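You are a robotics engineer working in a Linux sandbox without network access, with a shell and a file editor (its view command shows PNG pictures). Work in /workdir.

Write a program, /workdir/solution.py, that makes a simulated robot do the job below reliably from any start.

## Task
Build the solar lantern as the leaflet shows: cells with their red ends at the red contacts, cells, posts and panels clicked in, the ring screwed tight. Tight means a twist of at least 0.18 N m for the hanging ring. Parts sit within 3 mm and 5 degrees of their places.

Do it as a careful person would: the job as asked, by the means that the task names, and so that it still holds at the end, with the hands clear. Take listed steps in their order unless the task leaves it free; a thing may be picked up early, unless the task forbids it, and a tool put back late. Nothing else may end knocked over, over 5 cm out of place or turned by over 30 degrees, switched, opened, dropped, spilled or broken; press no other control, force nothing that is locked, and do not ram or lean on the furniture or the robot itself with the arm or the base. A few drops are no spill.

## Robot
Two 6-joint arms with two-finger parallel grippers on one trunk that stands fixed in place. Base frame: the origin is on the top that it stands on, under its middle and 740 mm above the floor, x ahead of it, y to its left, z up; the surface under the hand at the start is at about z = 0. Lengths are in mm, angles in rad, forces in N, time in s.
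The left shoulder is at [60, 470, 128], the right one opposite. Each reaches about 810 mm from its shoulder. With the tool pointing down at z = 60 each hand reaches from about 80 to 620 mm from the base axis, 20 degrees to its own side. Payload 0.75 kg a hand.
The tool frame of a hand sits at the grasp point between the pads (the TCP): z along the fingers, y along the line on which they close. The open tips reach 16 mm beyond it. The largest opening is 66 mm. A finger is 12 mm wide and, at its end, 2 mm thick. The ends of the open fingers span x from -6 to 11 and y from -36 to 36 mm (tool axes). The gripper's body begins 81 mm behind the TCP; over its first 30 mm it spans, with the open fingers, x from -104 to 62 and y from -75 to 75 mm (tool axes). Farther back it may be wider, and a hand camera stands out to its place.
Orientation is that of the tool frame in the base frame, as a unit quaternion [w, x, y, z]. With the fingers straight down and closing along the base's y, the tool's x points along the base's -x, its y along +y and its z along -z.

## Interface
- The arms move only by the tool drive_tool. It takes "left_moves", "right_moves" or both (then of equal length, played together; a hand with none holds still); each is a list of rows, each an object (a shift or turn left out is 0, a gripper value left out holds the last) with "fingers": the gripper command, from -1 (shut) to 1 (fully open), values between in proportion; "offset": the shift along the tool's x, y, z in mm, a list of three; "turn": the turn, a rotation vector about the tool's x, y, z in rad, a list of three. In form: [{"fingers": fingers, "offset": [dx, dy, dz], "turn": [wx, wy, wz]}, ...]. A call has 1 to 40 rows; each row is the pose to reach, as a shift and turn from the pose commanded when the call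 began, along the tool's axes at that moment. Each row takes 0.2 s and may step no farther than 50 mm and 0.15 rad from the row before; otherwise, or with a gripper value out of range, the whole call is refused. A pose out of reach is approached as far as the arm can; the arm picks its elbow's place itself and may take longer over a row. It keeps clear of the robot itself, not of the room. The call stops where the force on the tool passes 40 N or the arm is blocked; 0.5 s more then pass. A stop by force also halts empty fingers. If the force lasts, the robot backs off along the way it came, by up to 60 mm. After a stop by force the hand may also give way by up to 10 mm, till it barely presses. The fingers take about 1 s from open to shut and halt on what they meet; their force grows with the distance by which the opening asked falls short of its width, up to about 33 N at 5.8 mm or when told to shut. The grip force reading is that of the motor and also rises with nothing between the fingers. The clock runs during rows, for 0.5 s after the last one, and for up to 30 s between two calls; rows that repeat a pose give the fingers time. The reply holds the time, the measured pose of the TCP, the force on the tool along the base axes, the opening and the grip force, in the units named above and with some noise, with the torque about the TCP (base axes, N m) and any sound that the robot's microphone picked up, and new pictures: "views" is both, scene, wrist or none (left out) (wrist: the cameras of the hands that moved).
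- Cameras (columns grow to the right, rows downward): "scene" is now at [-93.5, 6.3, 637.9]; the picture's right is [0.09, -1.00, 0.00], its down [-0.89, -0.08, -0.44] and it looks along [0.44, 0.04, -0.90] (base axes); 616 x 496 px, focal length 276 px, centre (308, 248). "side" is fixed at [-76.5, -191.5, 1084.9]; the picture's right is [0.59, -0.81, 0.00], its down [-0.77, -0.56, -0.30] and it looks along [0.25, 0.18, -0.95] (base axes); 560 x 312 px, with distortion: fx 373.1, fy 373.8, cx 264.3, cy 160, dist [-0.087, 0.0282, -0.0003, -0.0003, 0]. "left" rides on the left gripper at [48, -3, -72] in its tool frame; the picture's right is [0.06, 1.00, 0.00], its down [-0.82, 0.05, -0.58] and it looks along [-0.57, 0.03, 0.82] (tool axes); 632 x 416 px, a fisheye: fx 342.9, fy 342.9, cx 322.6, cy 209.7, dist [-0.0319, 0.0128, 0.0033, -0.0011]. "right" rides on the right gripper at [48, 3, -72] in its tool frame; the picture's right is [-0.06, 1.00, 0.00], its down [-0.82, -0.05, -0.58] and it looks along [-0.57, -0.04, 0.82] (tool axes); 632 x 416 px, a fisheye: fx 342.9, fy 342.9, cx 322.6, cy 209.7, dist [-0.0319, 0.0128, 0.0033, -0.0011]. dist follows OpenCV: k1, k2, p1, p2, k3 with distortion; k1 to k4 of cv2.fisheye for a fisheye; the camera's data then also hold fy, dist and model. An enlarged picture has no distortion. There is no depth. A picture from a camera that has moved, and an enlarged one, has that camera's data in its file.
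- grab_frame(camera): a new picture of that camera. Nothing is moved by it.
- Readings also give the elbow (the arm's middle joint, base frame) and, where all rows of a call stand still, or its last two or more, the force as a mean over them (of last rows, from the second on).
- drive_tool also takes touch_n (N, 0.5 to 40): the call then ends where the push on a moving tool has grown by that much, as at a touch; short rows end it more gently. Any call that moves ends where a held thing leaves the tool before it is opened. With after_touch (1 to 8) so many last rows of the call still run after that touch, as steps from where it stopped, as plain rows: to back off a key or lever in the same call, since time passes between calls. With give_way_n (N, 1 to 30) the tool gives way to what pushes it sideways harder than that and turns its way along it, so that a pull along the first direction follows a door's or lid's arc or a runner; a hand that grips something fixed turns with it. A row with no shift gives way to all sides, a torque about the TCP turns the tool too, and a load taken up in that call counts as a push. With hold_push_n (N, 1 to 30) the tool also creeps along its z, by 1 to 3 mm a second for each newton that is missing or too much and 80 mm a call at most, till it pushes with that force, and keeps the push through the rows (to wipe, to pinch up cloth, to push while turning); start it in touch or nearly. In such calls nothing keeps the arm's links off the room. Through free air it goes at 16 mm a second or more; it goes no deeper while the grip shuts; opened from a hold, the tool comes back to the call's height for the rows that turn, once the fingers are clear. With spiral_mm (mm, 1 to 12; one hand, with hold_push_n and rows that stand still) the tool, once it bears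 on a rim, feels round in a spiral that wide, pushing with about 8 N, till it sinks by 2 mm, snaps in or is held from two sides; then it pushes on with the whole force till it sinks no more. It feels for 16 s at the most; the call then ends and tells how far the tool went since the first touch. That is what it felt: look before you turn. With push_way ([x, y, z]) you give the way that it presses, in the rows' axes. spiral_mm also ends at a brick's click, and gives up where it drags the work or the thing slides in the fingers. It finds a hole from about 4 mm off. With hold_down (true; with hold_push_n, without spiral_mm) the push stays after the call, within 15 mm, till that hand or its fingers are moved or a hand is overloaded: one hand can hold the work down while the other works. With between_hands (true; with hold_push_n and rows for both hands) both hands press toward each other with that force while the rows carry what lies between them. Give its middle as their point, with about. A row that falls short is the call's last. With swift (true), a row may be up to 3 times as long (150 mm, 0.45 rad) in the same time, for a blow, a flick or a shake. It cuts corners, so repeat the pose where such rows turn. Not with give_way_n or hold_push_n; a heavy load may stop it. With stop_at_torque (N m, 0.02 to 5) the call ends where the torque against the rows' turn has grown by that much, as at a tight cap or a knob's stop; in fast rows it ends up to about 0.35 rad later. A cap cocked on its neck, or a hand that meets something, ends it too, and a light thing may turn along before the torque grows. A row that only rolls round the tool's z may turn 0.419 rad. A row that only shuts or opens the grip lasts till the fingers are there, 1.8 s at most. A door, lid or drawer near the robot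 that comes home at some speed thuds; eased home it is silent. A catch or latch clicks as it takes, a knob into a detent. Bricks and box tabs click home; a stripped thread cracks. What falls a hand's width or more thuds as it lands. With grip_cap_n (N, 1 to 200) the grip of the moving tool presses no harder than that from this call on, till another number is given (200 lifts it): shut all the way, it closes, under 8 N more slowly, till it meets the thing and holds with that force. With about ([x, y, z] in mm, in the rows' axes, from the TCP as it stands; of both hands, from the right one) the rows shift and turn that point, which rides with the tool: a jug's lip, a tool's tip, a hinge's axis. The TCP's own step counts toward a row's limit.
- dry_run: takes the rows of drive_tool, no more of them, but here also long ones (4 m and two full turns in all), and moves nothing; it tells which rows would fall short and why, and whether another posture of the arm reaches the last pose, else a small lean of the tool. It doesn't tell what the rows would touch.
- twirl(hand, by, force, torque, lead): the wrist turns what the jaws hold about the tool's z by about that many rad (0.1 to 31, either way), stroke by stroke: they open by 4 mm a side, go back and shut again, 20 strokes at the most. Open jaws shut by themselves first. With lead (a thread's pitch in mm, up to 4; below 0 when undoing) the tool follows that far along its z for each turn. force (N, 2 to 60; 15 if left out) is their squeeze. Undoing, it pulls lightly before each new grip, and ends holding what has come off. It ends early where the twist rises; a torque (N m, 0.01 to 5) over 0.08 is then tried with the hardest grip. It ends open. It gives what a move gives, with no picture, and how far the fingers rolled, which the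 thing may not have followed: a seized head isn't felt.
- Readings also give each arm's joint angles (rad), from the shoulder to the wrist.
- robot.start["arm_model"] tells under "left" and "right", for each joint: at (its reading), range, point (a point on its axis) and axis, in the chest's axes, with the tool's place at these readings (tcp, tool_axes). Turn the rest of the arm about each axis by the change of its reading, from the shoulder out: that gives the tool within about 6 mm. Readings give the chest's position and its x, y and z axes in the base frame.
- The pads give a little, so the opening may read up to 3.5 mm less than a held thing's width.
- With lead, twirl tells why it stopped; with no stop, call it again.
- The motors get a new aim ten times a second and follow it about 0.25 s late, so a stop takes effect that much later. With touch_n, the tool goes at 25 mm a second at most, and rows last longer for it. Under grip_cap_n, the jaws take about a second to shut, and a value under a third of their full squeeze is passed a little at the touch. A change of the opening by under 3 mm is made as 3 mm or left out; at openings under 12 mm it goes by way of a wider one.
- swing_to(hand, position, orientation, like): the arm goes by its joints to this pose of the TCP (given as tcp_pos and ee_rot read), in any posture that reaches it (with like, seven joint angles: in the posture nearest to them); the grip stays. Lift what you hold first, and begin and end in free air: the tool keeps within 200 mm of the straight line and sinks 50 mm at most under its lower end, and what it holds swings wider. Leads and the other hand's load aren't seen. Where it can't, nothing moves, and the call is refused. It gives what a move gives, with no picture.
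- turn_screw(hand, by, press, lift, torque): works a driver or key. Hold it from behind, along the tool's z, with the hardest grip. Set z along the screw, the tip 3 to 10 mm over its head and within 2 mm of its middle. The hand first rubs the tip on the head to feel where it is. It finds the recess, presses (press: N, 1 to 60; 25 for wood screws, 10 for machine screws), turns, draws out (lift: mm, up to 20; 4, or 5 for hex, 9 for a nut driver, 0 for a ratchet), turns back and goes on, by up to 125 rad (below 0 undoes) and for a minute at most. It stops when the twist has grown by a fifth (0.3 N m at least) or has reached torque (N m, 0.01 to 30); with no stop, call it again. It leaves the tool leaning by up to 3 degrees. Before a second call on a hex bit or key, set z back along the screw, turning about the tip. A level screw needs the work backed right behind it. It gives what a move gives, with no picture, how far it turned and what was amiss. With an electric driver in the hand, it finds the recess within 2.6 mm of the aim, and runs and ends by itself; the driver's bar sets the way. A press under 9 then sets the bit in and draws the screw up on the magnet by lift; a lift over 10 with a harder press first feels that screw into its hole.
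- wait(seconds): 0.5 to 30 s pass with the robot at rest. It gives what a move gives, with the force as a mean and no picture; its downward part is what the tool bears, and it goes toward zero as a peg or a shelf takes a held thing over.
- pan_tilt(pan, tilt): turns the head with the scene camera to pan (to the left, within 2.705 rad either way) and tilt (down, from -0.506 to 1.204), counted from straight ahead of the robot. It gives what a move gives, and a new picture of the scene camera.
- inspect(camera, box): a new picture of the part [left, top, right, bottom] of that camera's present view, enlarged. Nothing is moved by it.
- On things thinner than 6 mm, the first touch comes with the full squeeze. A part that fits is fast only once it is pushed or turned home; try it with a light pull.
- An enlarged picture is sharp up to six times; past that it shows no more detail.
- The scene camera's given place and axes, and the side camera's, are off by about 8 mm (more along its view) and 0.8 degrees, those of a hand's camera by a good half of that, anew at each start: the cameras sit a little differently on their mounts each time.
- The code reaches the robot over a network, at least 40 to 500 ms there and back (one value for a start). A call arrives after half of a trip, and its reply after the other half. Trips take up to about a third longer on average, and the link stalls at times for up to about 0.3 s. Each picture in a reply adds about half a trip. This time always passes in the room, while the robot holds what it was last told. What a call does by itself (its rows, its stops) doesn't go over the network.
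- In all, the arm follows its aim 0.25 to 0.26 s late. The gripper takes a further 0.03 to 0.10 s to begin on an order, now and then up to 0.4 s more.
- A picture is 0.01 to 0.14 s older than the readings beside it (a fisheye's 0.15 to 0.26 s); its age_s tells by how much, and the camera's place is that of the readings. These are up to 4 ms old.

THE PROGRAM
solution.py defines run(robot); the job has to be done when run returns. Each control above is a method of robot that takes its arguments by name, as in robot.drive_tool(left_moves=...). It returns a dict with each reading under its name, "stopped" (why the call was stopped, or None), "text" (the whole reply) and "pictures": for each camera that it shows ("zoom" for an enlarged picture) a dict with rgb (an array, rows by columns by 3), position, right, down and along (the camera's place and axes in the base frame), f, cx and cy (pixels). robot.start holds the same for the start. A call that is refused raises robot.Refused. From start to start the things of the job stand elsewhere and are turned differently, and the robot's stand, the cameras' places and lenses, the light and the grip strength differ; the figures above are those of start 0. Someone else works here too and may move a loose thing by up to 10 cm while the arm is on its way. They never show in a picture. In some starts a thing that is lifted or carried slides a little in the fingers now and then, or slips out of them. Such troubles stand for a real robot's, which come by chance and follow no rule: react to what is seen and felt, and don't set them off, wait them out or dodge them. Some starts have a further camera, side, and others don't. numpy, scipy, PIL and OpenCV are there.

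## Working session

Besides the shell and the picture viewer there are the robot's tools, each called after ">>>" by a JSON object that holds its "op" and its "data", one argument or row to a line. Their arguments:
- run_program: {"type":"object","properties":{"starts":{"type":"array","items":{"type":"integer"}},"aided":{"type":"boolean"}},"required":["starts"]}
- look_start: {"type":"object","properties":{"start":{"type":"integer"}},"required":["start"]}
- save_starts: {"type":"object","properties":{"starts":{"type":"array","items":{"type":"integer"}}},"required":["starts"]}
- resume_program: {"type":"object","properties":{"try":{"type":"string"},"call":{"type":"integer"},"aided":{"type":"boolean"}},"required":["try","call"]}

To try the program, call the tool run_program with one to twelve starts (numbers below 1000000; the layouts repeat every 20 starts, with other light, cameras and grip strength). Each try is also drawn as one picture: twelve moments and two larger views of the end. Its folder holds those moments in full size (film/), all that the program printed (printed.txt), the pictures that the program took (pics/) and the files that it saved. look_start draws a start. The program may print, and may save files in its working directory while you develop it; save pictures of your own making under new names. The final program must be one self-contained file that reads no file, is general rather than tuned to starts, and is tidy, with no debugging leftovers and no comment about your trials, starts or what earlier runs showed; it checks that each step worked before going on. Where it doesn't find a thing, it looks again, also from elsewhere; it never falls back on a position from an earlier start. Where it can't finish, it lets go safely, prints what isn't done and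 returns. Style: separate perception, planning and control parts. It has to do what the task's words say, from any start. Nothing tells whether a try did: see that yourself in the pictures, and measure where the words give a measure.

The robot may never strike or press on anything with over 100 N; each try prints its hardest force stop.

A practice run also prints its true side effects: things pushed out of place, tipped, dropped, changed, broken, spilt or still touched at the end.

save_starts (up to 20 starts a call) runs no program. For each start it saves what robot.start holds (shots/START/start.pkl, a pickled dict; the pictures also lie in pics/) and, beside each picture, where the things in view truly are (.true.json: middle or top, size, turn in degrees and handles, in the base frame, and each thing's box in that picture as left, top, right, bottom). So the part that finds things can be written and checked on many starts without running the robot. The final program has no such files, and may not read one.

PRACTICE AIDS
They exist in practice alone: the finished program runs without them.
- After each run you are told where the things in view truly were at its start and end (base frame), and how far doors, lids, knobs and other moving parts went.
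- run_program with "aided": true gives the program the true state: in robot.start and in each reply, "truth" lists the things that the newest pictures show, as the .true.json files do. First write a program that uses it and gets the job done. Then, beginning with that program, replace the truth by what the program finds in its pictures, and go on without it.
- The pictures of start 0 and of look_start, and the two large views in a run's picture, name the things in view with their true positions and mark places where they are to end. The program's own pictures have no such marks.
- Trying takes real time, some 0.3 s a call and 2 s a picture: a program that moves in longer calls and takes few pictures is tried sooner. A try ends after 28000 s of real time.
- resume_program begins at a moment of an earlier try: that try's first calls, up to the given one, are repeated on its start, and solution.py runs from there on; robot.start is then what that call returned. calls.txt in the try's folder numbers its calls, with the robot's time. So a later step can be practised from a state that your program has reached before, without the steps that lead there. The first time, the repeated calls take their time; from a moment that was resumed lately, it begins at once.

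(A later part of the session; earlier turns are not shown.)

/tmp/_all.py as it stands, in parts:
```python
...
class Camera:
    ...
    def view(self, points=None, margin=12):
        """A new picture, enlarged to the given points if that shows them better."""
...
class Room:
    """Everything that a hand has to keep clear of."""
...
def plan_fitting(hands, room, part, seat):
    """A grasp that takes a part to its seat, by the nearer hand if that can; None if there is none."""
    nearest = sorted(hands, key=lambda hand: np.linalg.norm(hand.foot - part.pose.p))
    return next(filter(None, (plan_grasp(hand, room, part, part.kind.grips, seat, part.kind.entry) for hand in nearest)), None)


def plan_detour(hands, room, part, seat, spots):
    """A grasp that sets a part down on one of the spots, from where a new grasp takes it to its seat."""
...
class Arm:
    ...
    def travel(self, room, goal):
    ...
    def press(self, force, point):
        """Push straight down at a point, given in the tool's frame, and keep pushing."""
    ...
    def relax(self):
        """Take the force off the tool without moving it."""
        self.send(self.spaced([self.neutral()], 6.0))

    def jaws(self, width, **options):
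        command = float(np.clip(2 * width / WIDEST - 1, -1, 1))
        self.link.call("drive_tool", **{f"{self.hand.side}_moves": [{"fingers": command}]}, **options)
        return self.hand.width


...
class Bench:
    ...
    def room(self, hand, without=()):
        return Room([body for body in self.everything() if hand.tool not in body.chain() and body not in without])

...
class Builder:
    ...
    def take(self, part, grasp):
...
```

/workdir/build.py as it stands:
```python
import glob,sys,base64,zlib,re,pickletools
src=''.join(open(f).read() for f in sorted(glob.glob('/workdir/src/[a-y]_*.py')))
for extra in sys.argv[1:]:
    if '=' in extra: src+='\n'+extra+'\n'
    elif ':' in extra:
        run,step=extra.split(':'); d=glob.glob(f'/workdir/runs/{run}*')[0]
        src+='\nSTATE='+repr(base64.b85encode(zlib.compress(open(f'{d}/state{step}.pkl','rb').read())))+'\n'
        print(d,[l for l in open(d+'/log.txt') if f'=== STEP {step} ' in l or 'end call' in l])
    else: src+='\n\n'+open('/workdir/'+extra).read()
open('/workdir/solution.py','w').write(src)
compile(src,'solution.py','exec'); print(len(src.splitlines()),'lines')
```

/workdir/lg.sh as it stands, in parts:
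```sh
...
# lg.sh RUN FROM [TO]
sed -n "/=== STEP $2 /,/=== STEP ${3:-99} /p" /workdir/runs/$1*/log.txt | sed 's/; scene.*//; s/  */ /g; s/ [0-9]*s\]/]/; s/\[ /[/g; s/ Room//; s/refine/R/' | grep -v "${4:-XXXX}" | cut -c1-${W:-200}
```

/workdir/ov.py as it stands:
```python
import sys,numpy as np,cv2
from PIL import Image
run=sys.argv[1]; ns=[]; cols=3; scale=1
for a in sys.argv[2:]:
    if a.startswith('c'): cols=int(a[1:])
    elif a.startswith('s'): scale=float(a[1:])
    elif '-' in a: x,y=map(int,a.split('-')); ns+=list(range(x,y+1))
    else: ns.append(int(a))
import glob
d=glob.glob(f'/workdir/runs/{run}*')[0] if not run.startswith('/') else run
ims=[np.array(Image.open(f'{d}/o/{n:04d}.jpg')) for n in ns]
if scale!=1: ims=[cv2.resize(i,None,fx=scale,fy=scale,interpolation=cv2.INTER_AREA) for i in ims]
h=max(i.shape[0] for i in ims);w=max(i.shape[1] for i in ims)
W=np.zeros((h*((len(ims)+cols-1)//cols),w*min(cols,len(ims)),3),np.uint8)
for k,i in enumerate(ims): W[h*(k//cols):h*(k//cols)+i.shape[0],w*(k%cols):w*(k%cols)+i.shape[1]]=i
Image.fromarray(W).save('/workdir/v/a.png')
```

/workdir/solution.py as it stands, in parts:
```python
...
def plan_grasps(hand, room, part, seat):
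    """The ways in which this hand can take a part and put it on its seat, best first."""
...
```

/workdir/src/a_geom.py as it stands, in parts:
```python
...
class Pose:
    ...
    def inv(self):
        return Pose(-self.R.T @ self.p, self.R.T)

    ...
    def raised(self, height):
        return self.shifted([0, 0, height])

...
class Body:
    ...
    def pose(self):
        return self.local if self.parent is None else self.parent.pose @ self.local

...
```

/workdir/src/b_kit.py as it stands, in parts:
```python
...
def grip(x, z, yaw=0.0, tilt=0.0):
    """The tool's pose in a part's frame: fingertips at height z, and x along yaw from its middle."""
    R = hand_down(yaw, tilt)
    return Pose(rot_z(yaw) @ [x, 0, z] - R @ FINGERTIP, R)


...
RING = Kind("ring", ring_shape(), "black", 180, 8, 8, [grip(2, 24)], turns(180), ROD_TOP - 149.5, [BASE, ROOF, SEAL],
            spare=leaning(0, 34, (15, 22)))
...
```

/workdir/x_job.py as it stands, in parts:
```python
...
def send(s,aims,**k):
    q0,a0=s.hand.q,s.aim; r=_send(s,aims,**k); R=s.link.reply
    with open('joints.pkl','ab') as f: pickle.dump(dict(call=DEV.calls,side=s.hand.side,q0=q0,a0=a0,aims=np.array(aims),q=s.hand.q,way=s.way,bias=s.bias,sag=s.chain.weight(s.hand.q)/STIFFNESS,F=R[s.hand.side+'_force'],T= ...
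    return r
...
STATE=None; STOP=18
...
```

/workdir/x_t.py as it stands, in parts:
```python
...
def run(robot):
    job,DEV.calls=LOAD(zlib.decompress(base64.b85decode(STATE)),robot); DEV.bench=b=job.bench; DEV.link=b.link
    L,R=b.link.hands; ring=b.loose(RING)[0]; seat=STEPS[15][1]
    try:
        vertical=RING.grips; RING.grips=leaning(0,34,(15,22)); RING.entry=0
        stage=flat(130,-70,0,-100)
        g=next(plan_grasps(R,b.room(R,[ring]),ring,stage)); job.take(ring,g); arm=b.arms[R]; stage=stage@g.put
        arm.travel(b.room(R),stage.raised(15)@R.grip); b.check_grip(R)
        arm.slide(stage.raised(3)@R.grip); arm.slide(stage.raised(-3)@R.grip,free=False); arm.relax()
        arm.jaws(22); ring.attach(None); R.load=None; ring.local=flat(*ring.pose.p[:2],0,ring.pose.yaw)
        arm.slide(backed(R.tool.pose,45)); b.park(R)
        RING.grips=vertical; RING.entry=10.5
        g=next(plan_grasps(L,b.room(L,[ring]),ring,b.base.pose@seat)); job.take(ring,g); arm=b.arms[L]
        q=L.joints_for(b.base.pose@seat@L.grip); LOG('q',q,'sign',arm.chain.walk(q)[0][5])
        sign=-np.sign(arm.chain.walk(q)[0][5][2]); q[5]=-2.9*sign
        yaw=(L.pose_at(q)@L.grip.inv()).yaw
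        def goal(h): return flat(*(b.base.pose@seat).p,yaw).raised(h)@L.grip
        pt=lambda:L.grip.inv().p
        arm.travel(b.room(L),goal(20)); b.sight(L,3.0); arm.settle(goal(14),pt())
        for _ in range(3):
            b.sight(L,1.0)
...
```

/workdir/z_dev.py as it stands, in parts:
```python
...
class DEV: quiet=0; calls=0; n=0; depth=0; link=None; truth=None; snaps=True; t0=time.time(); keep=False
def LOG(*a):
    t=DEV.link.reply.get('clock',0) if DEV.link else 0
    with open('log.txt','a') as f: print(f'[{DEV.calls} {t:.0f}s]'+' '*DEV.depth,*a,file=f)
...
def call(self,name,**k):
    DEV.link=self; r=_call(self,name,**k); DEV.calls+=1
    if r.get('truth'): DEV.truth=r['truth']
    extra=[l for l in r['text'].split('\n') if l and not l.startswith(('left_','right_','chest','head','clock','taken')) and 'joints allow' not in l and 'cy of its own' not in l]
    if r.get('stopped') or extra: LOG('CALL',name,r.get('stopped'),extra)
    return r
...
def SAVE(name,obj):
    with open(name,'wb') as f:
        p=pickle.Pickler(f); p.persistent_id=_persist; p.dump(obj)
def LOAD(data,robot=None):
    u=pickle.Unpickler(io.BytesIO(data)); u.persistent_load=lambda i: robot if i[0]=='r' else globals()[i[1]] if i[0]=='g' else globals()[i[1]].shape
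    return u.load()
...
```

```bash
cd /workdir && python3 - <<'E'
p='x_t.py'; s=open(p).read()
a=s.index("        vertical=RING.grips"); b=s.index("        arm.travel(b.room(R),stage.raised(15)")
s=s[:a]+"""        room=Room([x for x in b.fixtures+b.parts if x is not ring])
        g=plan_detour([R,L],room,ring,b.base.pose@seat,[(100,-65)]); job.take(ring,g); arm=b.arms[R]; stage=g.put
"""+s[b:]
s=s.replace("        RING.grips=vertical; RING.entry=10.5\n","").replace("g=next(plan_grasps(L,b.room(L,[ring]),ring,b.base.pose@seat))","g=plan_fitting([L],room,ring,b.base.pose@seat)")
open(p,'w').write(s)
E
python3 build.py z_dev.py x_job.py x_t.py 019_start6:15
```

```text
/workdir/runs/019_start6 ['[831 1384s] end call 831 real 800\n']
1858 lines
```

>>> {"op": "resume_program", "data": {
  "try": "019_start6",
  "call": 831,
  "aided": true
}}

```text
start 6: the program ran to its end; ended at 1505 s after 60 calls; force stops 0; side effects: ln nut is still touched; picture: runs/021_start6/film.png
truly, at the start (base frame, mm): lantern base middle [217.0, 59.0, 80.0], turned -81.0 degrees; lantern deck middle [105.0, -210.0, 22.0], turned -90.0 degrees; led column middle [255.0, -330.0, 36.0], turned -90.0 degrees; mirror cone middle [195.0, -330.0, 15.0], turned -90.0 degrees; wide frosted pane middle [204.0, 338.0, 50.0], turned -90.0 degrees; narrow frosted pane middle [203.0, 228.0, 50.0], turned -90.0 degrees; wide frosted pane middle [264.0, 338.0, 50.0], turned -90.0 degrees; narrow frosted pane middle [263.0, 228.0, 50.0], turned -90.0 degrees; lantern roof middle [230.0, -210.0, 20.0], turned -90.0 degrees; red seal middle [130.0, -330.0, 12.0], turned -90.0 degrees; lantern cell middle [42.0, 338.0, 20.0], turned -90.0 degrees; lantern cell middle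 [42.0, 228.0, 20.0], turned -90.0 degrees; corner post middle [122.0, 358.0, 55.0], turned -90.0 degrees; corner post middle [122.0, 308.0, 55.0], turned -90.0 degrees; corner post middle [122.0, 258.0, 55.0], turned -90.0 degrees; corner post middle [122.0, 208.0, 55.0], turned -90.0 degrees
truly, at the end (base frame, mm): lantern base middle [216.0, 59.0, 80.0], turned -81.0 degrees; lantern deck middle [218.0, 59.0, 38.0], turned 100.0 degrees; wide frosted pane middle [182.0, 52.0, 82.0], turned -80.0 degrees; narrow frosted pane middle [210.0, 104.0, 82.0], turned 10.0 degrees; wide frosted pane middle [254.0, 64.0, 82.0], turned -80.0 degrees; narrow frosted pane middle [226.0, 14.0, 82.0], turned 10.0 degrees; lantern roof middle [217.0, 59.0, 131.0], turned -80.0 degrees; red seal middle [217.0, 59.0, 146.0], turned 163.0 degrees; corner post middle [174.0, 98.0, 78.0], turned -82.0 degrees; corner post middle [245.0, 110.0, 78.0], turned -79.0 degrees; corner post middle [190.0, 7.0, 78.0], turned -80.0 degrees; corner post middle [261.0, 19.0, 78.0], turned -80.0 degrees; hanging ring middle [218.0, 59.0, 181.0], turned 137.0 degrees; solar panel middle [22.0, -192.0, 19.0], turned -90.0 degrees; solar panel middle [22.0, -308.0, 19.0], turned -90.0 degrees; lantern leaflet middle [454.0, 109.0, 133.0], turned -99.0 degrees
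```

```bash
cd /workdir && cat runs/021*/log.txt | sed 's/; scene.*//; s/  */ /g; s/ [0-9]*s\]/]/; s/\[ /[/g; s/ Room//; s/refine/R/' | cut -c1-230
```

```text
[831] > take ring Grasp
[832] < travel (77.1,-312.5,101.5 y-90.8 l164.3) miss [-0.13 0.35 -0.16][-0.18 0.04 0.09] F[1.3 4.1 0.5] w47.4
[833] < jaws 66.00 65.90 F[0.6 1.9 0.8] w65.9
[835] R [1] ring 0.96/195 ; ring -1.0 -0.1 -0.1 |0.0 0.0 0.4
[836] < jaws 20 20.50 F[-0.1 2.5 0.5] w20.5
[837] < slide (76.8,-318.3,77.3 y-90.5 l164.4) miss [-0.04 0.05 0.26][-0.22 0.14 0.13] F[0.6 -0.2 2.5] w20.5
[838] < slide (76.7,-323.7,58.0 y-90.5 l164.4) miss [0.36 0.09 0.06][-0.13 -0.22 -0.08] F[1.2 -0.5 3.1] w20.5
[839] < jaws 0 6.70 F[-0.6 0.4 4.6] w6.7
[840] < slide (77.1,-324.0,82.8 y-90.7 l164.3) miss [0.04 -0.32 0.09][-0.35 -0.07 -0.15] F[-0.7 0.3 -4. ] w6.7
[842] R [2] ring 0.88/88 ; pinch -0.5 0.0 -0.3 |-0.4 -0.5 -0.3
[843] < travel (100.5,-59.3,65.1 y-95.9 l164.4) miss [0.27 -0.09 1.09][-0.03 -0. 0.28] F[-1.6 -9.1 -0.7] w6.7 load(100.3,-140.5,14.9 y-14.9 l0.5)
[845] R [3] ring 0.90/89 ; pinch -0.1 -0.0 0.1 |-0.0 0.2 0.1
[846] < slide (100.5,-59.4,53.3 y-95.8 l164.6) miss [-0.11 -0.91 0.05][-0.03 0.09 0.05] F[1. 0.4 2.3] w6.7 load(101.1,-141.1,1.9 y-15.1 l0.5)
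[847] < slide (100.5,-59.4,47.3 y-95.8 l164.6) miss [0.08 -0.13 1.85][-0.03 0.09 0.05] F[0.7 2.7 7.4] w6.7 load(100.4,-140.8,-2.3 y-15.1 l0.5)
[848] < relax F[-0.5 1.5 -1.6] w6.7 load(100.4,-140.9,-2.3 y-15.1 l0.5)
[849] < jaws 22 21.80 F[-0.4 -0.1 -0.6] w21.8 load(100.3,-141.0,-2.2 y-15.1 l0.5)
[850] < slide (101.3,-47.6,92.6 y-95.8 l164.5) miss [0.09 0.08 2.08][-0.05 0.1 -0.08] F[0.1 -0.9 -3.4] w21.8
[851] < travel (340.0,-422.9,240.0 y-170.5 l180.0) miss [1.44 -0.33 -0.15][0.09 -0.11 0.23] F[5.8 1. 1.6] w21.8
[851] > take ring Grasp
[852] < travel (99.8,-65.1,85.0 y84.4 l180.0) miss [-0.88 0.46 -1.31][0.03 -0. -0.18] F[0.1 0.9 3. ] w27.8
[853] < jaws 66.00 65.60 F[-0.5 9.4 -0.5] w65.6
[855] R [4] ring 0.93/233 ; ring -1.2 -0.5 -0.9 |-0.2 -0.0 0.7
[856] < jaws 20 20.20 F[0.3 -5.7 2.7] w20.2
[857] < slide (100.0,-66.5,59.1 y85.1 l179.8) miss [-0.06 -0.32 0.24][-0.01 0.16 0.14] F[0.8 -2.6 3.4] w20.2
[858] < slide (100.1,-66.5,39.1 y85.1 l179.8) miss [1.14 0.57 -2.22][0.18 -0.1 0.07] F[0.3 2.4 2.5] w20.2
[859] < slide (100.1,-66.5,39.1 y85.1 l179.8) miss [0.65 -0.54 2.16][-0.29 0.08 0.13] F[0.1 0.9 -4. ] w20.2
[860] < slide (100.1,-66.5,39.1 y85.1 l179.8) miss [0.55 -0.93 0.75][-0.34 -0.03 -0.01] F[0. 6.2 0.9] w20.2
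[861] < jaws 0 3.80 F[0.1 0. 3.8] w3.8
[862] < slide (100.4,-67.4,64.8 y85.1 l179.6) miss [0.53 -0.39 0.1 ][0.01 -0.11 -0.01] F[-0.6 -0.3 -4.6] w3.8 load(102.1,-139.8,23.0 y165.5 l0.6)
[864] R [5] ring 0.94/137 ; pinch -0.1 -0.1 -0.2 |0.4 0.0 0.5
[864] q [1.2 0.3 1.28 -0.03 1.6 2.96] sign [-0.01 -0.05 1. ]
[866] < travel (222.1,56.8,212.2 y-83.3 l179.5) miss [-0.9 0.45 -0.16][0.21 0.18 -0.17] F[-3.9 10.1 -3.4] w3.8 load(-0.9,-0.9,169.3 y-3.5 l0.3)
[869] R [6, 7] base 0.98/285, roof 0.63/334, seal 0.42/40, ring 0.51/94 ; base -0.2 -0.5 0.9 |-0.0 0.3 -0.0; pinch 0.1 -0.0 -0.4 |0.1 0.1 0.1
[870] < slide (221.7,57.4,205.6 y-83.2 l179.4) miss [-0.24 -0.15 1.34][0.24 0.12 -0.05] F[4.2 -9.1 4.4] w3.8 load(-0.2,-0.3,164.8 y-3.4 l0.1)
[871] < slide (221.7,57.4,205.6 y-83.2 l179.4) miss [0.37 0.24 0.18][-0.11 -0.08 -0.04] F[4.5 -10.4 3.8] w3.8 load(-0.2,0.4,163.7 y-3.4 l0.5)
[874] R [8, 9] base 1.00/288, roof 0.65/346, seal 0.39/34, ring 0.53/99 ; base 0.3 0.1 1.0 |-0.0 0.3 -0.0; pinch 0.0 0.0 0.1 |-0.0 0.1 -0.0
[875] < trim (221.8,57.1,202.3 y-83.2 l179.3) 0.50 point miss [0.2 0.15 3.68] F[0. 0.5 -1.1] w3.8 load(-0.2,0.2,163.7 y-3.3 l0.6)
[875] TRUE lantern base [217.0, 59.0] [0.0, 161.0] y-81.0 t0; lantern deck [218.0, 59.0] [24.0, 52.0] y100.0 t0; wide frosted pane [183.0, 52.0] [40.0, 123.0] y-80.0 t0; narrow frosted pane [210.0, 104.0] [40.0, 123.0] y10.0 t0; w
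[875] === STEP 16 call 875
[876] < dip 3 F[-0.2 0.7 1.5] w3.8 load(0.2,-0.1,160.8 y-3.3 l0.3)
[877] < dip 3 F[-1.1 3.1 0.4] w3.8 load(0.7,-0.3,157.6 y-3.3 l0.1)
[878] < dip 3 F[-2.1 6.7 3.1] w3.8 load(0.2,0.1,157.1 y-3.3 l0.3)
[879] < dip 3 F[-0.7 4.4 -0.4] w3.8 load(-0.8,0.3,154.0 y-3.1 l1.0)
[882] R [10, 11] base 0.99/294, roof 0.65/346, seal 0.11/7, ring 0.56/90 ; base 0.1 -0.2 1.3 |-0.0 0.7 0.0; pinch 0.1 0.0 0.2 |0.1 0.6 -0.1
[883] < relax F[1.6 -1.4 0.3] w3.8 load(-1.1,0.6,153.4 y-3.1 l0.2)
[884] < press 4 F[2. -4.3 14.1] w3.8 load(-2.5,0.5,153.0 y-3.1 l0.2)
[885] roll 1.40 None q6 1.511 lag 10.1 z 195.60 T [0.15, -0.18, 0.12] F [1.2, -2.1, 8.5] w 3.8
[886] roll 1.40 None q6 0.111 lag 10.2 z 194.82 T [-0.04, -0.16, 0.11] F [0.6, -1.9, 6.3] w 3.8
[887] roll 1.40 None q6 -1.292 lag 6.9 z 194.62 T [0.14, -0.18, 0.12] F [-0.2, -1.1, 5.5] w 3.8
[888] roll 1.40 None q6 -2.691 lag 8.3 z 194.35 T [0.06, -0.04, 0.12] F [1.7, -3.7, 12.0] w 3.8
[891] R [12, 13] base 0.99/291, roof 0.75/431, seal 0.08/4, ring 0.67/113 ; base -0.1 -0.2 0.7 |-0.1 0.4 -0.1; pinch 0.4 0.3 -0.7 |-1.1 1.1 -0.7
[891] TRUE lantern base [216.0, 59.0] [0.0, 161.0] y-81.0 t0; lantern deck [218.0, 59.0] [24.0, 52.0] y100.0 t0; wide frosted pane [182.0, 52.0] [40.0, 123.0] y-80.0 t0; narrow frosted pane [210.0, 104.0] [40.0, 123.0] y10.0 t0; w
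[891] === STEP 17 call 891
```

```bash
cd /workdir && grep TRUE runs/021*/log.txt | tr ';' '\n' | grep -i "ring\|seal\|roof\|post\|panel"; python3 ov.py 021_start6 6,7,12,13 c2 s0.9 2>&1 | tail -1
```

```text
 lantern roof [218.0, 59.0] [119.0, 142.0] y-80.0 t0
 red seal [218.0, 59.0] [142.0, 150.0] y163.0 t0
 corner post [175.0, 98.0] [31.0, 124.0] y-82.0 t0
 corner post [245.0, 110.0] [31.0, 124.0] y-79.0 t0
 corner post [190.0, 7.0] [31.0, 124.0] y-80.0 t0
 corner post [262.0, 20.0] [31.0, 124.0] y-80.0 t0
 hanging ring [217.0, 58.0] [166.0, 217.0] y97.0 t1
 solar panel [22.0, -192.0] [16.0, 21.0] y-90.0 t0
 solar panel [22.0, -308.0] [16.0, 21.0] y-90.0 t0
 lantern roof [217.0, 59.0] [119.0, 142.0] y-80.0 t0
 red seal [217.0, 59.0] [142.0, 150.0] y163.0 t0
 corner post [174.0, 98.0] [31.0, 124.0] y-82.0 t0
 corner post [245.0, 110.0] [31.0, 124.0] y-79.0 t0
 corner post [190.0, 7.0] [31.0, 124.0] y-80.0 t0
 corner post [261.0, 20.0] [31.0, 124.0] y-80.0 t0
 hanging ring [218.0, 59.0] [155.0, 206.0] y137.0 t0
 solar panel [22.0, -192.0] [16.0, 21.0] y-90.0 t0
 solar panel [22.0, -308.0] [16.0, 21.0] y-90.0 t0
ValueError: invalid literal for int() with base 10: '6,7,12,13'
```

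View /workdir/v/a.png

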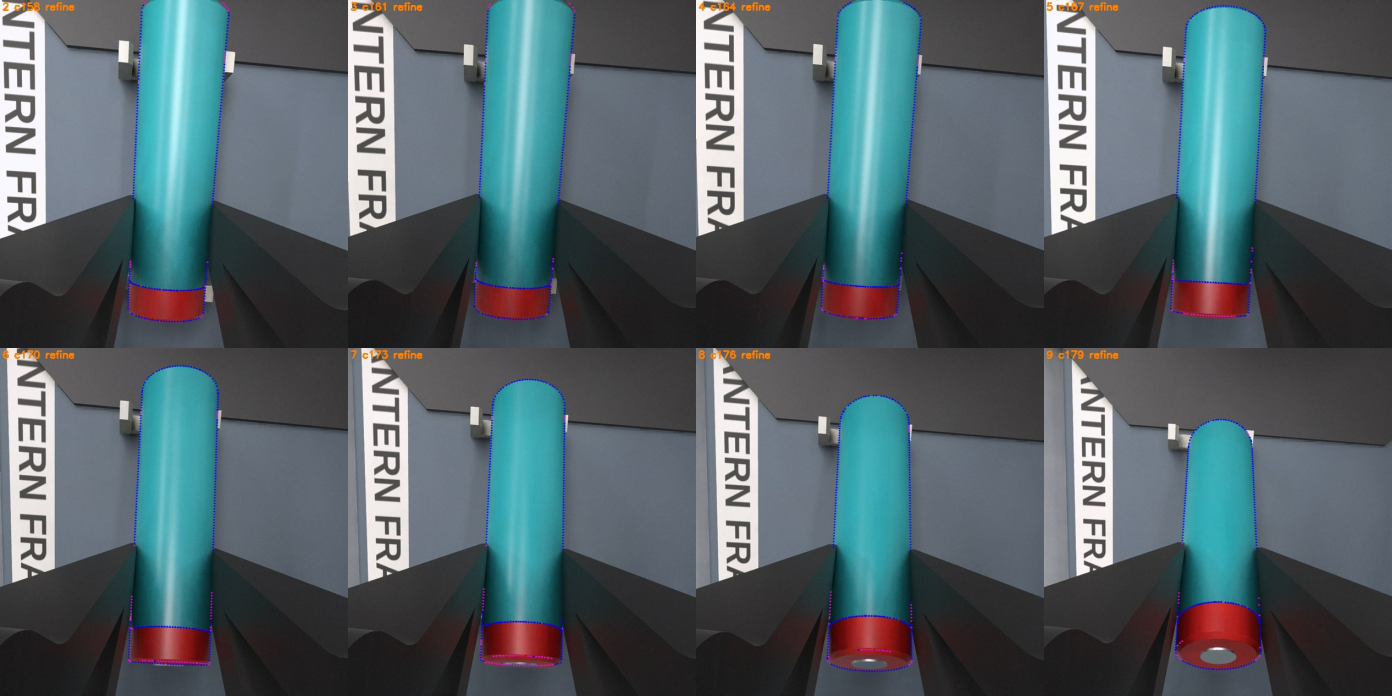

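```bash
cd /workdir && cat > x_t.py <<'E'
def TT(*names):
    T=DEV.truth or []; T=T['things'] if isinstance(T,dict) else T
    LOG('TRUE','; '.join(f"{x['name']} {x['centre'][:2]} {x['foot_top_z']} y{x['yaw']} t{x['tilt']}" for x in T if any(n in x['name'] for n in names)))
def run(robot):
    job,DEV.calls=LOAD(zlib.decompress(base64.b85decode(STATE)),robot); DEV.bench=b=job.bench; DEV.link=b.link
    L,R=b.link.hands; arm=b.arms[L]; pt=lambda:L.grip.inv().p; sign=-1
    def roll(angle,pace=0.15,**k):
        n=int(abs(angle)/pace)+1; e=np.eye(6)[5]*sign
        r=arm.send([arm.aim+e*angle*(i+1)/n for i in range(n)][:40],**k); rp=b.link.reply
        lag=(arm.aim[5]-L.q[5])*sign*1000
        LOG(f'roll {angle:.2f} {r} q6 {L.q[5]:.3f} lag {lag:.1f} p',L.tool.pose.p,'Tz',rp['left_torque'][2],'Fz',rp['left_force'][2],'w',L.width)
        return lag
    try:
        for stroke in range(14):
            arm.relax(); arm.jaws(50); roll(-np.pi,0.4); arm.jaws(0); arm.press(3,pt())
            if stroke<7: roll(np.pi,0.3); hot=False
            else:
                LOG('=== STEP',20+stroke,'call',DEV.calls); SAVE(f'state{20+stroke}.pkl',(job,DEV.calls))
                hot=any(roll(np.pi/8)>16 for i in range(8))
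            b.scene.view(); TT('ring','base')
            if hot: break
        for i in range(3): roll(0.05); b.scene.view(); TT('ring','base')
    except Setback as e: print(e)
E
python3 build.py z_dev.py x_job.py x_t.py 021_start6:17
```

```text
/workdir/runs/021_start6 ['[891 1503s] === STEP 17 call 891\n']
1845 lines
```

>>> {"op": "resume_program", "data": {
  "try": "021_start6",
  "call": 891,
  "aided": true
}}

```text
start 6: the program ran to its end; ended at 1699 s after 123 calls; force stops 0; side effects: ln nut is still touched; picture: runs/022_start6/film.png
truly, at the start (base frame, mm): lantern base middle [217.0, 59.0, 80.0], turned -81.0 degrees; lantern deck middle [105.0, -210.0, 22.0], turned -90.0 degrees; led column middle [255.0, -330.0, 36.0], turned -90.0 degrees; mirror cone middle [195.0, -330.0, 15.0], turned -90.0 degrees; wide frosted pane middle [204.0, 338.0, 50.0], turned -90.0 degrees; narrow frosted pane middle [203.0, 228.0, 50.0], turned -90.0 degrees; wide frosted pane middle [264.0, 338.0, 50.0], turned -90.0 degrees; narrow frosted pane middle [263.0, 228.0, 50.0], turned -90.0 degrees; lantern roof middle [230.0, -210.0, 20.0], turned -90.0 degrees; red seal middle [130.0, -330.0, 12.0], turned -90.0 degrees; lantern cell middle [42.0, 338.0, 20.0], turned -90.0 degrees; lantern cell middle [42.0, 228.0, 20.0], turned -90.0 degrees; corner post middle [122.0, 358.0, 55.0], turned -90.0 degrees; corner post middle [122.0, 308.0, 55.0], turned -90.0 degrees; corner post middle [122.0, 258.0, 55.0], turned -90.0 degrees; corner post middle [122.0, 208.0, 55.0], turned -90.0 degrees
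truly, at the end (base frame, mm): lantern base middle [216.0, 58.0, 80.0], turned -82.0 degrees; lantern deck middle [217.0, 58.0, 38.0], turned 99.0 degrees; wide frosted pane middle [182.0, 52.0, 82.0], turned -81.0 degrees; narrow frosted pane middle [210.0, 103.0, 82.0], turned 9.0 degrees; wide frosted pane middle [253.0, 64.0, 82.0], turned -81.0 degrees; narrow frosted pane middle [224.0, 13.0, 81.0], turned 9.0 degrees; lantern roof middle [217.0, 58.0, 131.0], turned -81.0 degrees; red seal middle [217.0, 59.0, 146.0], turned 161.0 degrees; corner post middle [175.0, 98.0, 78.0], turned -84.0 degrees; corner post middle [246.0, 109.0, 78.0], turned -80.0 degrees; corner post middle [189.0, 7.0, 78.0], turned -81.0 degrees; corner post middle [260.0, 18.0, 78.0], turned -81.0 degrees; hanging ring middle [217.0, 58.0, 176.0], turned 88.0 degrees; solar panel middle [22.0, -192.0, 19.0], turned -90.0 degrees; solar panel middle [22.0, -308.0, 19.0], turned -90.0 degrees; lantern leaflet middle [454.0, 109.0, 133.0], turned -99.0 degrees
```

```bash
cd /workdir && cat runs/022*/log.txt | sed 's/; scene.*//; s/  */ /g; s/ [0-9]*s\]/]/; s/\[ /[/g; s/ Room//; s/refine/R/' | grep -v "relax\|jaws 50\|press" | sed 's/load(.*//' | cut -c1-150
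```

```text
[895] roll -3.14 None q6 0.434 lag -12.0 p [221.65 58.72 194.44] Tz -0.05 Fz 0.2 w 50.6
[896] < jaws 0 6.10 F[0.9 -2.5 0.6] w6.1 
[899] roll 3.14 None q6 -2.686 lag 12.6 p [224.18 56.92 194.7 ] Tz 0.09 Fz 4.1 w 6.1
[900] TRUE lantern base [216.0, 59.0] [0.0, 161.0] y-81.0 t0; hanging ring [217.0, 60.0] [155.0, 206.0] y-40.0 t0
[904] roll -3.14 None q6 0.442 lag -12.6 p [223.87 57.42 194.79] Tz -0.06 Fz -2.0 w 50.6
[905] < jaws 0 3.80 F[1.4 -2. 1.1] w3.8 
[908] roll 3.14 None q6 -2.673 lag 10.7 p [221.23 57.63 194.48] Tz 0.13 Fz 9.4 w 3.8
[909] TRUE lantern base [216.0, 59.0] [0.0, 161.0] y-81.0 t0; hanging ring [217.0, 59.0] [154.0, 205.0] y137.0 t0
[913] roll -3.14 None q6 0.457 lag -10.8 p [221.73 57.43 194.37] Tz -0.08 Fz -1.5 w 49.9
[914] < jaws 0 4.20 F[3.2 -4.3 1.2] w4.2 
[917] roll 3.14 None q6 -2.658 lag 16.4 p [222.23 57.13 194.49] Tz 0.12 Fz 5.5 w 4.2
[918] TRUE lantern base [216.0, 59.0] [0.0, 161.0] y-81.0 t0; hanging ring [218.0, 59.0] [154.0, 205.0] y-41.0 t0
[922] roll -3.14 None q6 0.471 lag -11.9 p [222.13 57.03 194.71] Tz -0.06 Fz 0.6 w 49.9
[923] < jaws 0 4.50 F[0.3 -1.5 -0.4] w4.5 
[926] roll 3.14 None q6 -2.650 lag 11.5 p [222.53 56.83 194.59] Tz 0.12 Fz 8.3 w 4.2
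[927] TRUE lantern base [216.0, 59.0] [0.0, 161.0] y-81.0 t0; hanging ring [218.0, 59.0] [153.0, 204.0] y139.0 t0
[931] roll -3.14 None q6 0.481 lag -9.5 p [222.22 57.33 194.68] Tz -0.12 Fz 1.3 w 50.2
[932] < jaws 0 4.50 F[0.8 -0.4 0.4] w4.5 
[935] roll 3.14 None q6 -2.639 lag 13.0 p [222.42 56.83 194.39] Tz 0.14 Fz 6.7 w 4.5
[936] TRUE lantern base [216.0, 59.0] [0.0, 161.0] y-81.0 t0; hanging ring [218.0, 59.0] [153.0, 204.0] y-40.0 t0
[940] roll -3.14 None q6 0.494 lag -8.0 p [222.32 56.33 194.62] Tz -0.06 Fz 0.6 w 50.2
[941] < jaws 0 4.50 F[0.5 -2.7 2. ] w4.5 
[944] roll 3.14 None q6 -2.632 lag 12.0 p [222.12 57.13 194.38] Tz 0.11 Fz 6.9 w 4.5
[945] TRUE lantern base [216.0, 59.0] [0.0, 161.0] y-81.0 t0; hanging ring [218.0, 59.0] [152.0, 203.0] y140.0 t0
[949] roll -3.14 None q6 0.497 lag -12.0 p [221.61 56.53 194.61] Tz -0.09 Fz 1.4 w 49.9
[950] < jaws 0 4.80 F[1.2 -2.9 0.3] w4.8 
[953] roll 3.14 None q6 -2.620 lag 15.3 p [222.01 56.84 194.28] Tz 0.06 Fz 5.4 w 4.5
[954] TRUE lantern base [216.0, 59.0] [0.0, 161.0] y-82.0 t0; hanging ring [217.0, 59.0] [152.0, 203.0] y-39.0 t0
[958] roll -3.14 None q6 0.511 lag -9.4 p [222.1 56.24 194.61] Tz -0.08 Fz 0.7 w 49.9
[959] < jaws 0 4.50 F[2.9 -3.3 1.1] w4.5 
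[960] === STEP 27 call 960
[961] roll 0.39 None q6 0.139 lag 11.2 p [222.2 55.94 194.42] Tz 0.12 Fz 8.8 w 4.5
[962] roll 0.39 None q6 -0.253 lag 11.7 p [221.9 55.74 194.32] Tz 0.1 Fz 9.2 w 4.5
[963] roll 0.39 None q6 -0.648 lag 10.0 p [221.59 55.74 194.21] Tz 0.12 Fz 10.6 w 4.5
[964] roll 0.39 None q6 -1.042 lag 8.7 p [221.49 56.04 194.21] Tz 0.13 Fz 10.3 w 4.5
[965] roll 0.39 None q6 -1.428 lag 15.2 p [221.29 56.24 194.21] Tz 0.16 Fz 9.9 w 4.5
[966] roll 0.39 None q6 -1.826 lag 9.6 p [221.28 56.54 194.09] Tz 0.1 Fz 8.3 w 4.5
[967] roll 0.39 None q6 -2.215 lag 13.3 p [221.18 56.84 194.19] Tz 0.12 Fz 5.6 w 4.5
[968] roll 0.39 None q6 -2.607 lag 14.2 p [221.39 57.14 194.16] Tz 0.09 Fz 6.0 w 4.5
[969] TRUE lantern base [216.0, 59.0] [0.0, 161.0] y-82.0 t0; hanging ring [217.0, 59.0] [151.0, 202.0] y141.0 t0
[973] roll -3.14 None q6 0.526 lag -7.2 p [221.28 56.84 194.36] Tz -0.11 Fz 0.8 w 49.9
[974] < jaws 0 4.50 F[3.1 -4.1 0.9] w4.5 
[975] === STEP 28 call 975
[976] roll 0.39 None q6 0.153 lag 15.9 p [222.19 56.04 193.7 ] Tz 0.13 Fz 12.3 w 4.5
[977] roll 0.39 None q6 -0.243 lag 12.1 p [221.98 55.94 193.6 ] Tz 0.16 Fz 10.5 w 4.5
[978] roll 0.39 None q6 -0.637 lag 11.2 p [221.78 55.94 193.5 ] Tz 0.11 Fz 8.3 w 4.5
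[979] roll 0.39 None q6 -1.030 lag 11.2 p [221.58 56.04 193.4 ] Tz 0.09 Fz 9.8 w 4.5
[980] roll 0.39 None q6 -1.426 lag 8.0 p [221.48 56.24 193.3 ] Tz 0.13 Fz 10.0 w 4.5
[981] roll 0.39 None q6 -1.813 lag 13.7 p [221.37 56.44 193.28] Tz 0.12 Fz 10.0 w 4.5
[982] roll 0.39 None q6 -2.205 lag 13.9 p [221.47 56.65 193.26] Tz 0.13 Fz 7.7 w 4.5
[983] roll 0.39 None q6 -2.600 lag 11.3 p [221.57 56.85 193.26] Tz 0.15 Fz 6.0 w 4.5
[984] TRUE lantern base [216.0, 58.0] [0.0, 161.0] y-82.0 t0; hanging ring [217.0, 59.0] [151.0, 202.0] y-38.0 t0
[988] roll -3.14 None q6 0.535 lag -5.3 p [221.47 56.75 193.36] Tz -0.07 Fz -1.6 w 50.2
[989] < jaws 0 5.10 F[-0.4 2. -0.1] w5.1 
[990] === STEP 29 call 990
[991] roll 0.39 None q6 0.158 lag 11.9 p [221.87 56.55 193.37] Tz 0.13 Fz 9.7 w 4.8
[992] roll 0.39 None q6 -0.237 lag 10.2 p [221.97 56.55 193.26] Tz 0.08 Fz 4.5 w 4.8
[993] roll 0.39 None q6 -0.631 lag 8.0 p [221.97 56.45 193.17] Tz 0.13 Fz 9.5 w 4.8
[994] roll 0.39 None q6 -1.022 lag 10.6 p [221.97 56.45 193.06] Tz 0.17 Fz 5.2 w 4.8
[995] roll 0.39 None q6 -1.414 lag 10.4 p [221.97 56.45 192.95] Tz 0.08 Fz 5.7 w 4.8
[996] roll 0.39 None q6 -1.808 lag 9.1 p [221.97 56.45 192.95] Tz 0.13 Fz 7.6 w 4.8
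[997] roll 0.39 None q6 -2.199 lag 10.9 p [221.97 56.45 192.96] Tz 0.12 Fz 12.5 w 4.8
[998] roll 0.39 None q6 -2.595 lag 7.7 p [221.97 56.35 192.96] Tz 0.09 Fz 6.4 w 4.8
[999] TRUE lantern base [216.0, 58.0] [0.0, 161.0] y-82.0 t0; hanging ring [217.0, 58.0] [150.0, 201.0] y142.0 t0
[1003] roll -3.14 None q6 0.536 lag -9.8 p [222.17 54.85 193.12] Tz -0.04 Fz 2.0 w 49.9
[1004] < jaws 0 4.50 F[2. -3. 1.8] w4.5 
[1005] === STEP 30 call 1005
[1006] roll 0.39 None q6 0.157 lag 10.1 p [222.46 55.55 193.07] Tz 0.13 Fz 4.9 w 4.5
[1007] roll 0.39 None q6 -0.229 lag 17.1 p [222.36 55.45 192.87] Tz 0.17 Fz 8.5 w 4.5
[1008] TRUE lantern base [216.0, 58.0] [0.0, 161.0] y-82.0 t0; hanging ring [217.0, 58.0] [150.0, 201.0] y97.0 t0
[1009] roll 0.05 None q6 -0.281 lag 14.3 p [222.26 55.45 192.87] Tz 0.23 Fz 6.9 w 4.5
[1010] TRUE lantern base [216.0, 58.0] [0.0, 161.0] y-82.0 t0; hanging ring [217.0, 58.0] [150.0, 201.0] y94.0 t0
[1011] roll 0.05 None q6 -0.333 lag 13.2 p [222.26 55.45 192.86] Tz 0.22 Fz 5.5 w 4.5
[1012] TRUE lantern base [216.0, 58.0] [0.0, 161.0] y-82.0 t0; hanging ring [217.0, 58.0] [150.0, 201.0] y91.0 t0
[1013] roll 0.05 None q6 -0.383 lag 12.2 p [222.26 55.35 192.86] Tz 0.2 Fz 7.2 w 4.5
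[1014] TRUE lantern base [216.0, 58.0] [0.0, 161.0] y-82.0 t0; hanging ring [217.0, 58.0] [150.0, 201.0] y88.0 t0
```

```bash
cd /workdir && python3 - <<'E'
p='x_t.py'; s=open(p).read()
a=s.index("    try:\n        for stroke")
s=s[:a]+"""    try:
        roll(0.7)
        for i in range(22):
            roll(0.1); b.link.call('wait',seconds=0.5); rp=b.link.reply; b.scene.view(); LOG('   wait',rp['left_torque'][2],rp['left_force'][2]); TT('ring','base')
    except Setback as e: print(e)
"""
open(p,'w').write(s)
E
python3 build.py z_dev.py x_job.py x_t.py 022_start6:30
```

```text
/workdir/runs/022_start6 ['[1005 1690s] === STEP 30 call 1005\n']
1839 lines
```

>>> {"op": "resume_program", "data": {
  "try": "022_start6",
  "call": 1005,
  "aided": true
}}

```text
start 6: the program ran to its end; ended at 1762 s after 67 calls; force stops 0; side effects: ln nut is still touched; picture: runs/023_start6/film.png
truly, at the start (base frame, mm): lantern base middle [217.0, 59.0, 80.0], turned -81.0 degrees; lantern deck middle [105.0, -210.0, 22.0], turned -90.0 degrees; led column middle [255.0, -330.0, 36.0], turned -90.0 degrees; mirror cone middle [195.0, -330.0, 15.0], turned -90.0 degrees; wide frosted pane middle [204.0, 338.0, 50.0], turned -90.0 degrees; narrow frosted pane middle [203.0, 228.0, 50.0], turned -90.0 degrees; wide frosted pane middle [264.0, 338.0, 50.0], turned -90.0 degrees; narrow frosted pane middle [263.0, 228.0, 50.0], turned -90.0 degrees; lantern roof middle [230.0, -210.0, 20.0], turned -90.0 degrees; red seal middle [130.0, -330.0, 12.0], turned -90.0 degrees; lantern cell middle [42.0, 338.0, 20.0], turned -90.0 degrees; lantern cell middle [42.0, 228.0, 20.0], turned -90.0 degrees; corner post middle [122.0, 358.0, 55.0], turned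 -90.0 degrees; corner post middle [122.0, 308.0, 55.0], turned -90.0 degrees; corner post middle [122.0, 258.0, 55.0], turned -90.0 degrees; corner post middle [122.0, 208.0, 55.0], turned -90.0 degrees
truly, at the end (base frame, mm): lantern base middle [218.0, 58.0, 80.0], turned -100.0 degrees; lantern deck middle [219.0, 58.0, 38.0], turned 81.0 degrees; wide frosted pane middle [183.0, 63.0, 81.0], turned -99.0 degrees; wide frosted pane middle [255.0, 53.0, 81.0], turned -99.0 degrees; narrow frosted pane middle [212.0, 12.0, 81.0], turned -9.0 degrees; lantern roof middle [219.0, 58.0, 130.0], turned -99.0 degrees; red seal middle [219.0, 59.0, 146.0], turned 143.0 degrees; corner post middle [191.0, 109.0, 78.0], turned -101.0 degrees; corner post middle [262.0, 98.0, 78.0], turned -98.0 degrees; corner post middle [176.0, 18.0, 77.0], turned -99.0 degrees; corner post middle [248.0, 7.0, 78.0], turned -99.0 degrees; hanging ring middle [219.0, 58.0, 175.0], turned -21.0 degrees; solar panel middle [22.0, -192.0, 19.0], turned -90.0 degrees; solar panel middle [22.0, -308.0, 19.0], turned -90.0 degrees; lantern leaflet middle [454.0, 109.0, 133.0], turned -99.0 degrees; lantern frame board middle [147.0, 283.0, 12.0], turned -90.0 degrees
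```

```bash
cd /workdir && cat runs/023*/log.txt | sed 's/\[[0-9]* [0-9]*s\]//; s/  */ /g; s/ p \[[^]]*\]//; s/TRUE lantern base \[[^]]*\] \[[^]]*\]//; s/hanging ring \[[^]]*\]//; s/None//' | paste - - - | cut -c1-170
```

```text
 roll 0.70  q6 -0.145 lag 15.6 Tz 0.18 Fz 9.3 w 4.5	 roll 0.10  q6 -0.247 lag 12.9 Tz 0.15 Fz 9.2 w 4.5	 wait 0.14 8.4
  y-82.0 t0;  [150.0, 201.0] y96.0 t0	 roll 0.10  q6 -0.353 lag 7.3 Tz 0.16 Fz 7.3 w 4.5	 wait 0.11 7.7
  y-82.0 t0;  [150.0, 201.0] y90.0 t0	 roll 0.10  q6 -0.447 lag 13.3 Tz 0.2 Fz 7.3 w 4.5	 wait 0.13 7.0
  y-82.0 t0;  [150.0, 201.0] y85.0 t0	 roll 0.10  q6 -0.548 lag 12.3 Tz 0.2 Fz 9.6 w 4.5	 wait 0.17 7.4
  y-82.0 t0;  [150.0, 201.0] y79.0 t0	 roll 0.10  q6 -0.644 lag 16.5 Tz 0.22 Fz 9.3 w 4.5	 wait 0.17 9.5
  y-82.0 t0;  [150.0, 201.0] y74.0 t0	 roll 0.10  q6 -0.750 lag 10.6 Tz 0.27 Fz 5.3 w 4.5	 wait 0.15 5.8
  y-82.0 t0;  [150.0, 201.0] y68.0 t0	 roll 0.10  q6 -0.846 lag 13.9 Tz 0.27 Fz 6.3 w 4.5	 CALL wait  ['heard: snap']
 wait 0.23 6.9	  y-82.0 t0;  [150.0, 201.0] y62.0 t0	 roll 0.10  q6 -0.941 lag 18.8 Tz 0.31 Fz 8.0 w 4.5
 wait 0.26 7.6	  y-82.0 t0;  [150.0, 201.0] y57.0 t0	 roll 0.10  q6 -1.044 lag 16.7 Tz 0.39 Fz 6.1 w 4.5
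 wait 0.24 6.2	  y-82.0 t0;  [150.0, 201.0] y51.0 t0	 roll 0.10  q6 -1.141 lag 18.8 Tz 0.4 Fz 10.6 w 4.5
 wait 0.29 10.5	  y-82.0 t0;  [150.0, 201.0] y45.0 t0	 CALL drive_tool  ['heard: pop']
 roll 0.10  q6 -1.243 lag 16.9 Tz 0.36 Fz 5.6 w 4.5	 CALL wait  ['heard: snap']	 wait 0.26 6.9
  y-82.0 t0;  [150.0, 201.0] y40.0 t0	 CALL drive_tool  ['heard: pop']	 roll 0.10  q6 -1.340 lag 20.7 Tz 0.4 Fz 7.6 w 4.5
 CALL wait  ['heard: snap']	 wait 0.3 6.7	  y-83.0 t0;  [150.0, 201.0] y34.0 t0
 CALL drive_tool  ['heard: pop']	 roll 0.10  q6 -1.443 lag 17.8 Tz 0.44 Fz 5.2 w 4.5	 CALL wait  ['heard: snap']
 wait 0.33 5.9	  y-83.0 t0;  [150.0, 201.0] y28.0 t0	 CALL drive_tool  ['heard: pop']
 roll 0.10  q6 -1.532 lag 28.5 Tz 0.49 Fz 7.7 w 4.5	 CALL wait  ['heard: snap']	 wait 0.36 8.1
  y-83.0 t0;  [150.0, 201.0] y23.0 t0	 CALL drive_tool  ['heard: pop']	 roll 0.10  q6 -1.639 lag 21.3 Tz 0.55 Fz 6.5 w 4.5
 CALL wait  ['heard: snap']	 wait 0.42 7.2	  y-83.0 t0;  [150.0, 201.0] y17.0 t0
 CALL drive_tool  ['heard: pop']	 roll 0.10  q6 -1.730 lag 30.1 Tz 0.65 Fz 8.3 w 4.5	 CALL wait  ['heard: snap']
 wait 0.44 8.2	  y-83.0 t0;  [150.0, 201.0] y12.0 t0	 CALL drive_tool  ['heard: pop']
 roll 0.10  q6 -1.833 lag 26.9 Tz 0.69 Fz 3.1 w 4.5	 CALL wait  ['heard: snap']	 wait 0.45 3.1
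  y-83.0 t0;  [150.0, 201.0] y7.0 t0	 roll 0.10  q6 -1.930 lag 30.4 Tz 0.72 Fz 4.5 w 4.8	 wait 0.54 6.5
  y-85.0 t0;  [150.0, 201.0] y2.0 t0	 roll 0.10  q6 -2.036 lag 24.7 Tz 0.63 Fz 7.2 w 4.8	 wait 0.51 10.6
  y-87.0 t0;  [150.0, 201.0] y-4.0 t0	 roll 0.10  q6 -2.124 lag 36.2 Tz 0.85 Fz 6.9 w 4.8	 wait 0.61 5.1
  y-90.0 t0;  [150.0, 201.0] y-9.0 t0	 roll 0.10  q6 -2.225 lag 35.1 Tz 0.77 Fz 5.4 w 4.8	 wait 0.58 5.5
  y-95.0 t0;  [150.0, 201.0] y-15.0 t0	 roll 0.10  q6 -2.326 lag 34.1 Tz 0.82 Fz 5.6 w 4.8	 wait 0.6 6.6
  y-100.0 t0;  [150.0, 201.0] y-20.0 t0		
```

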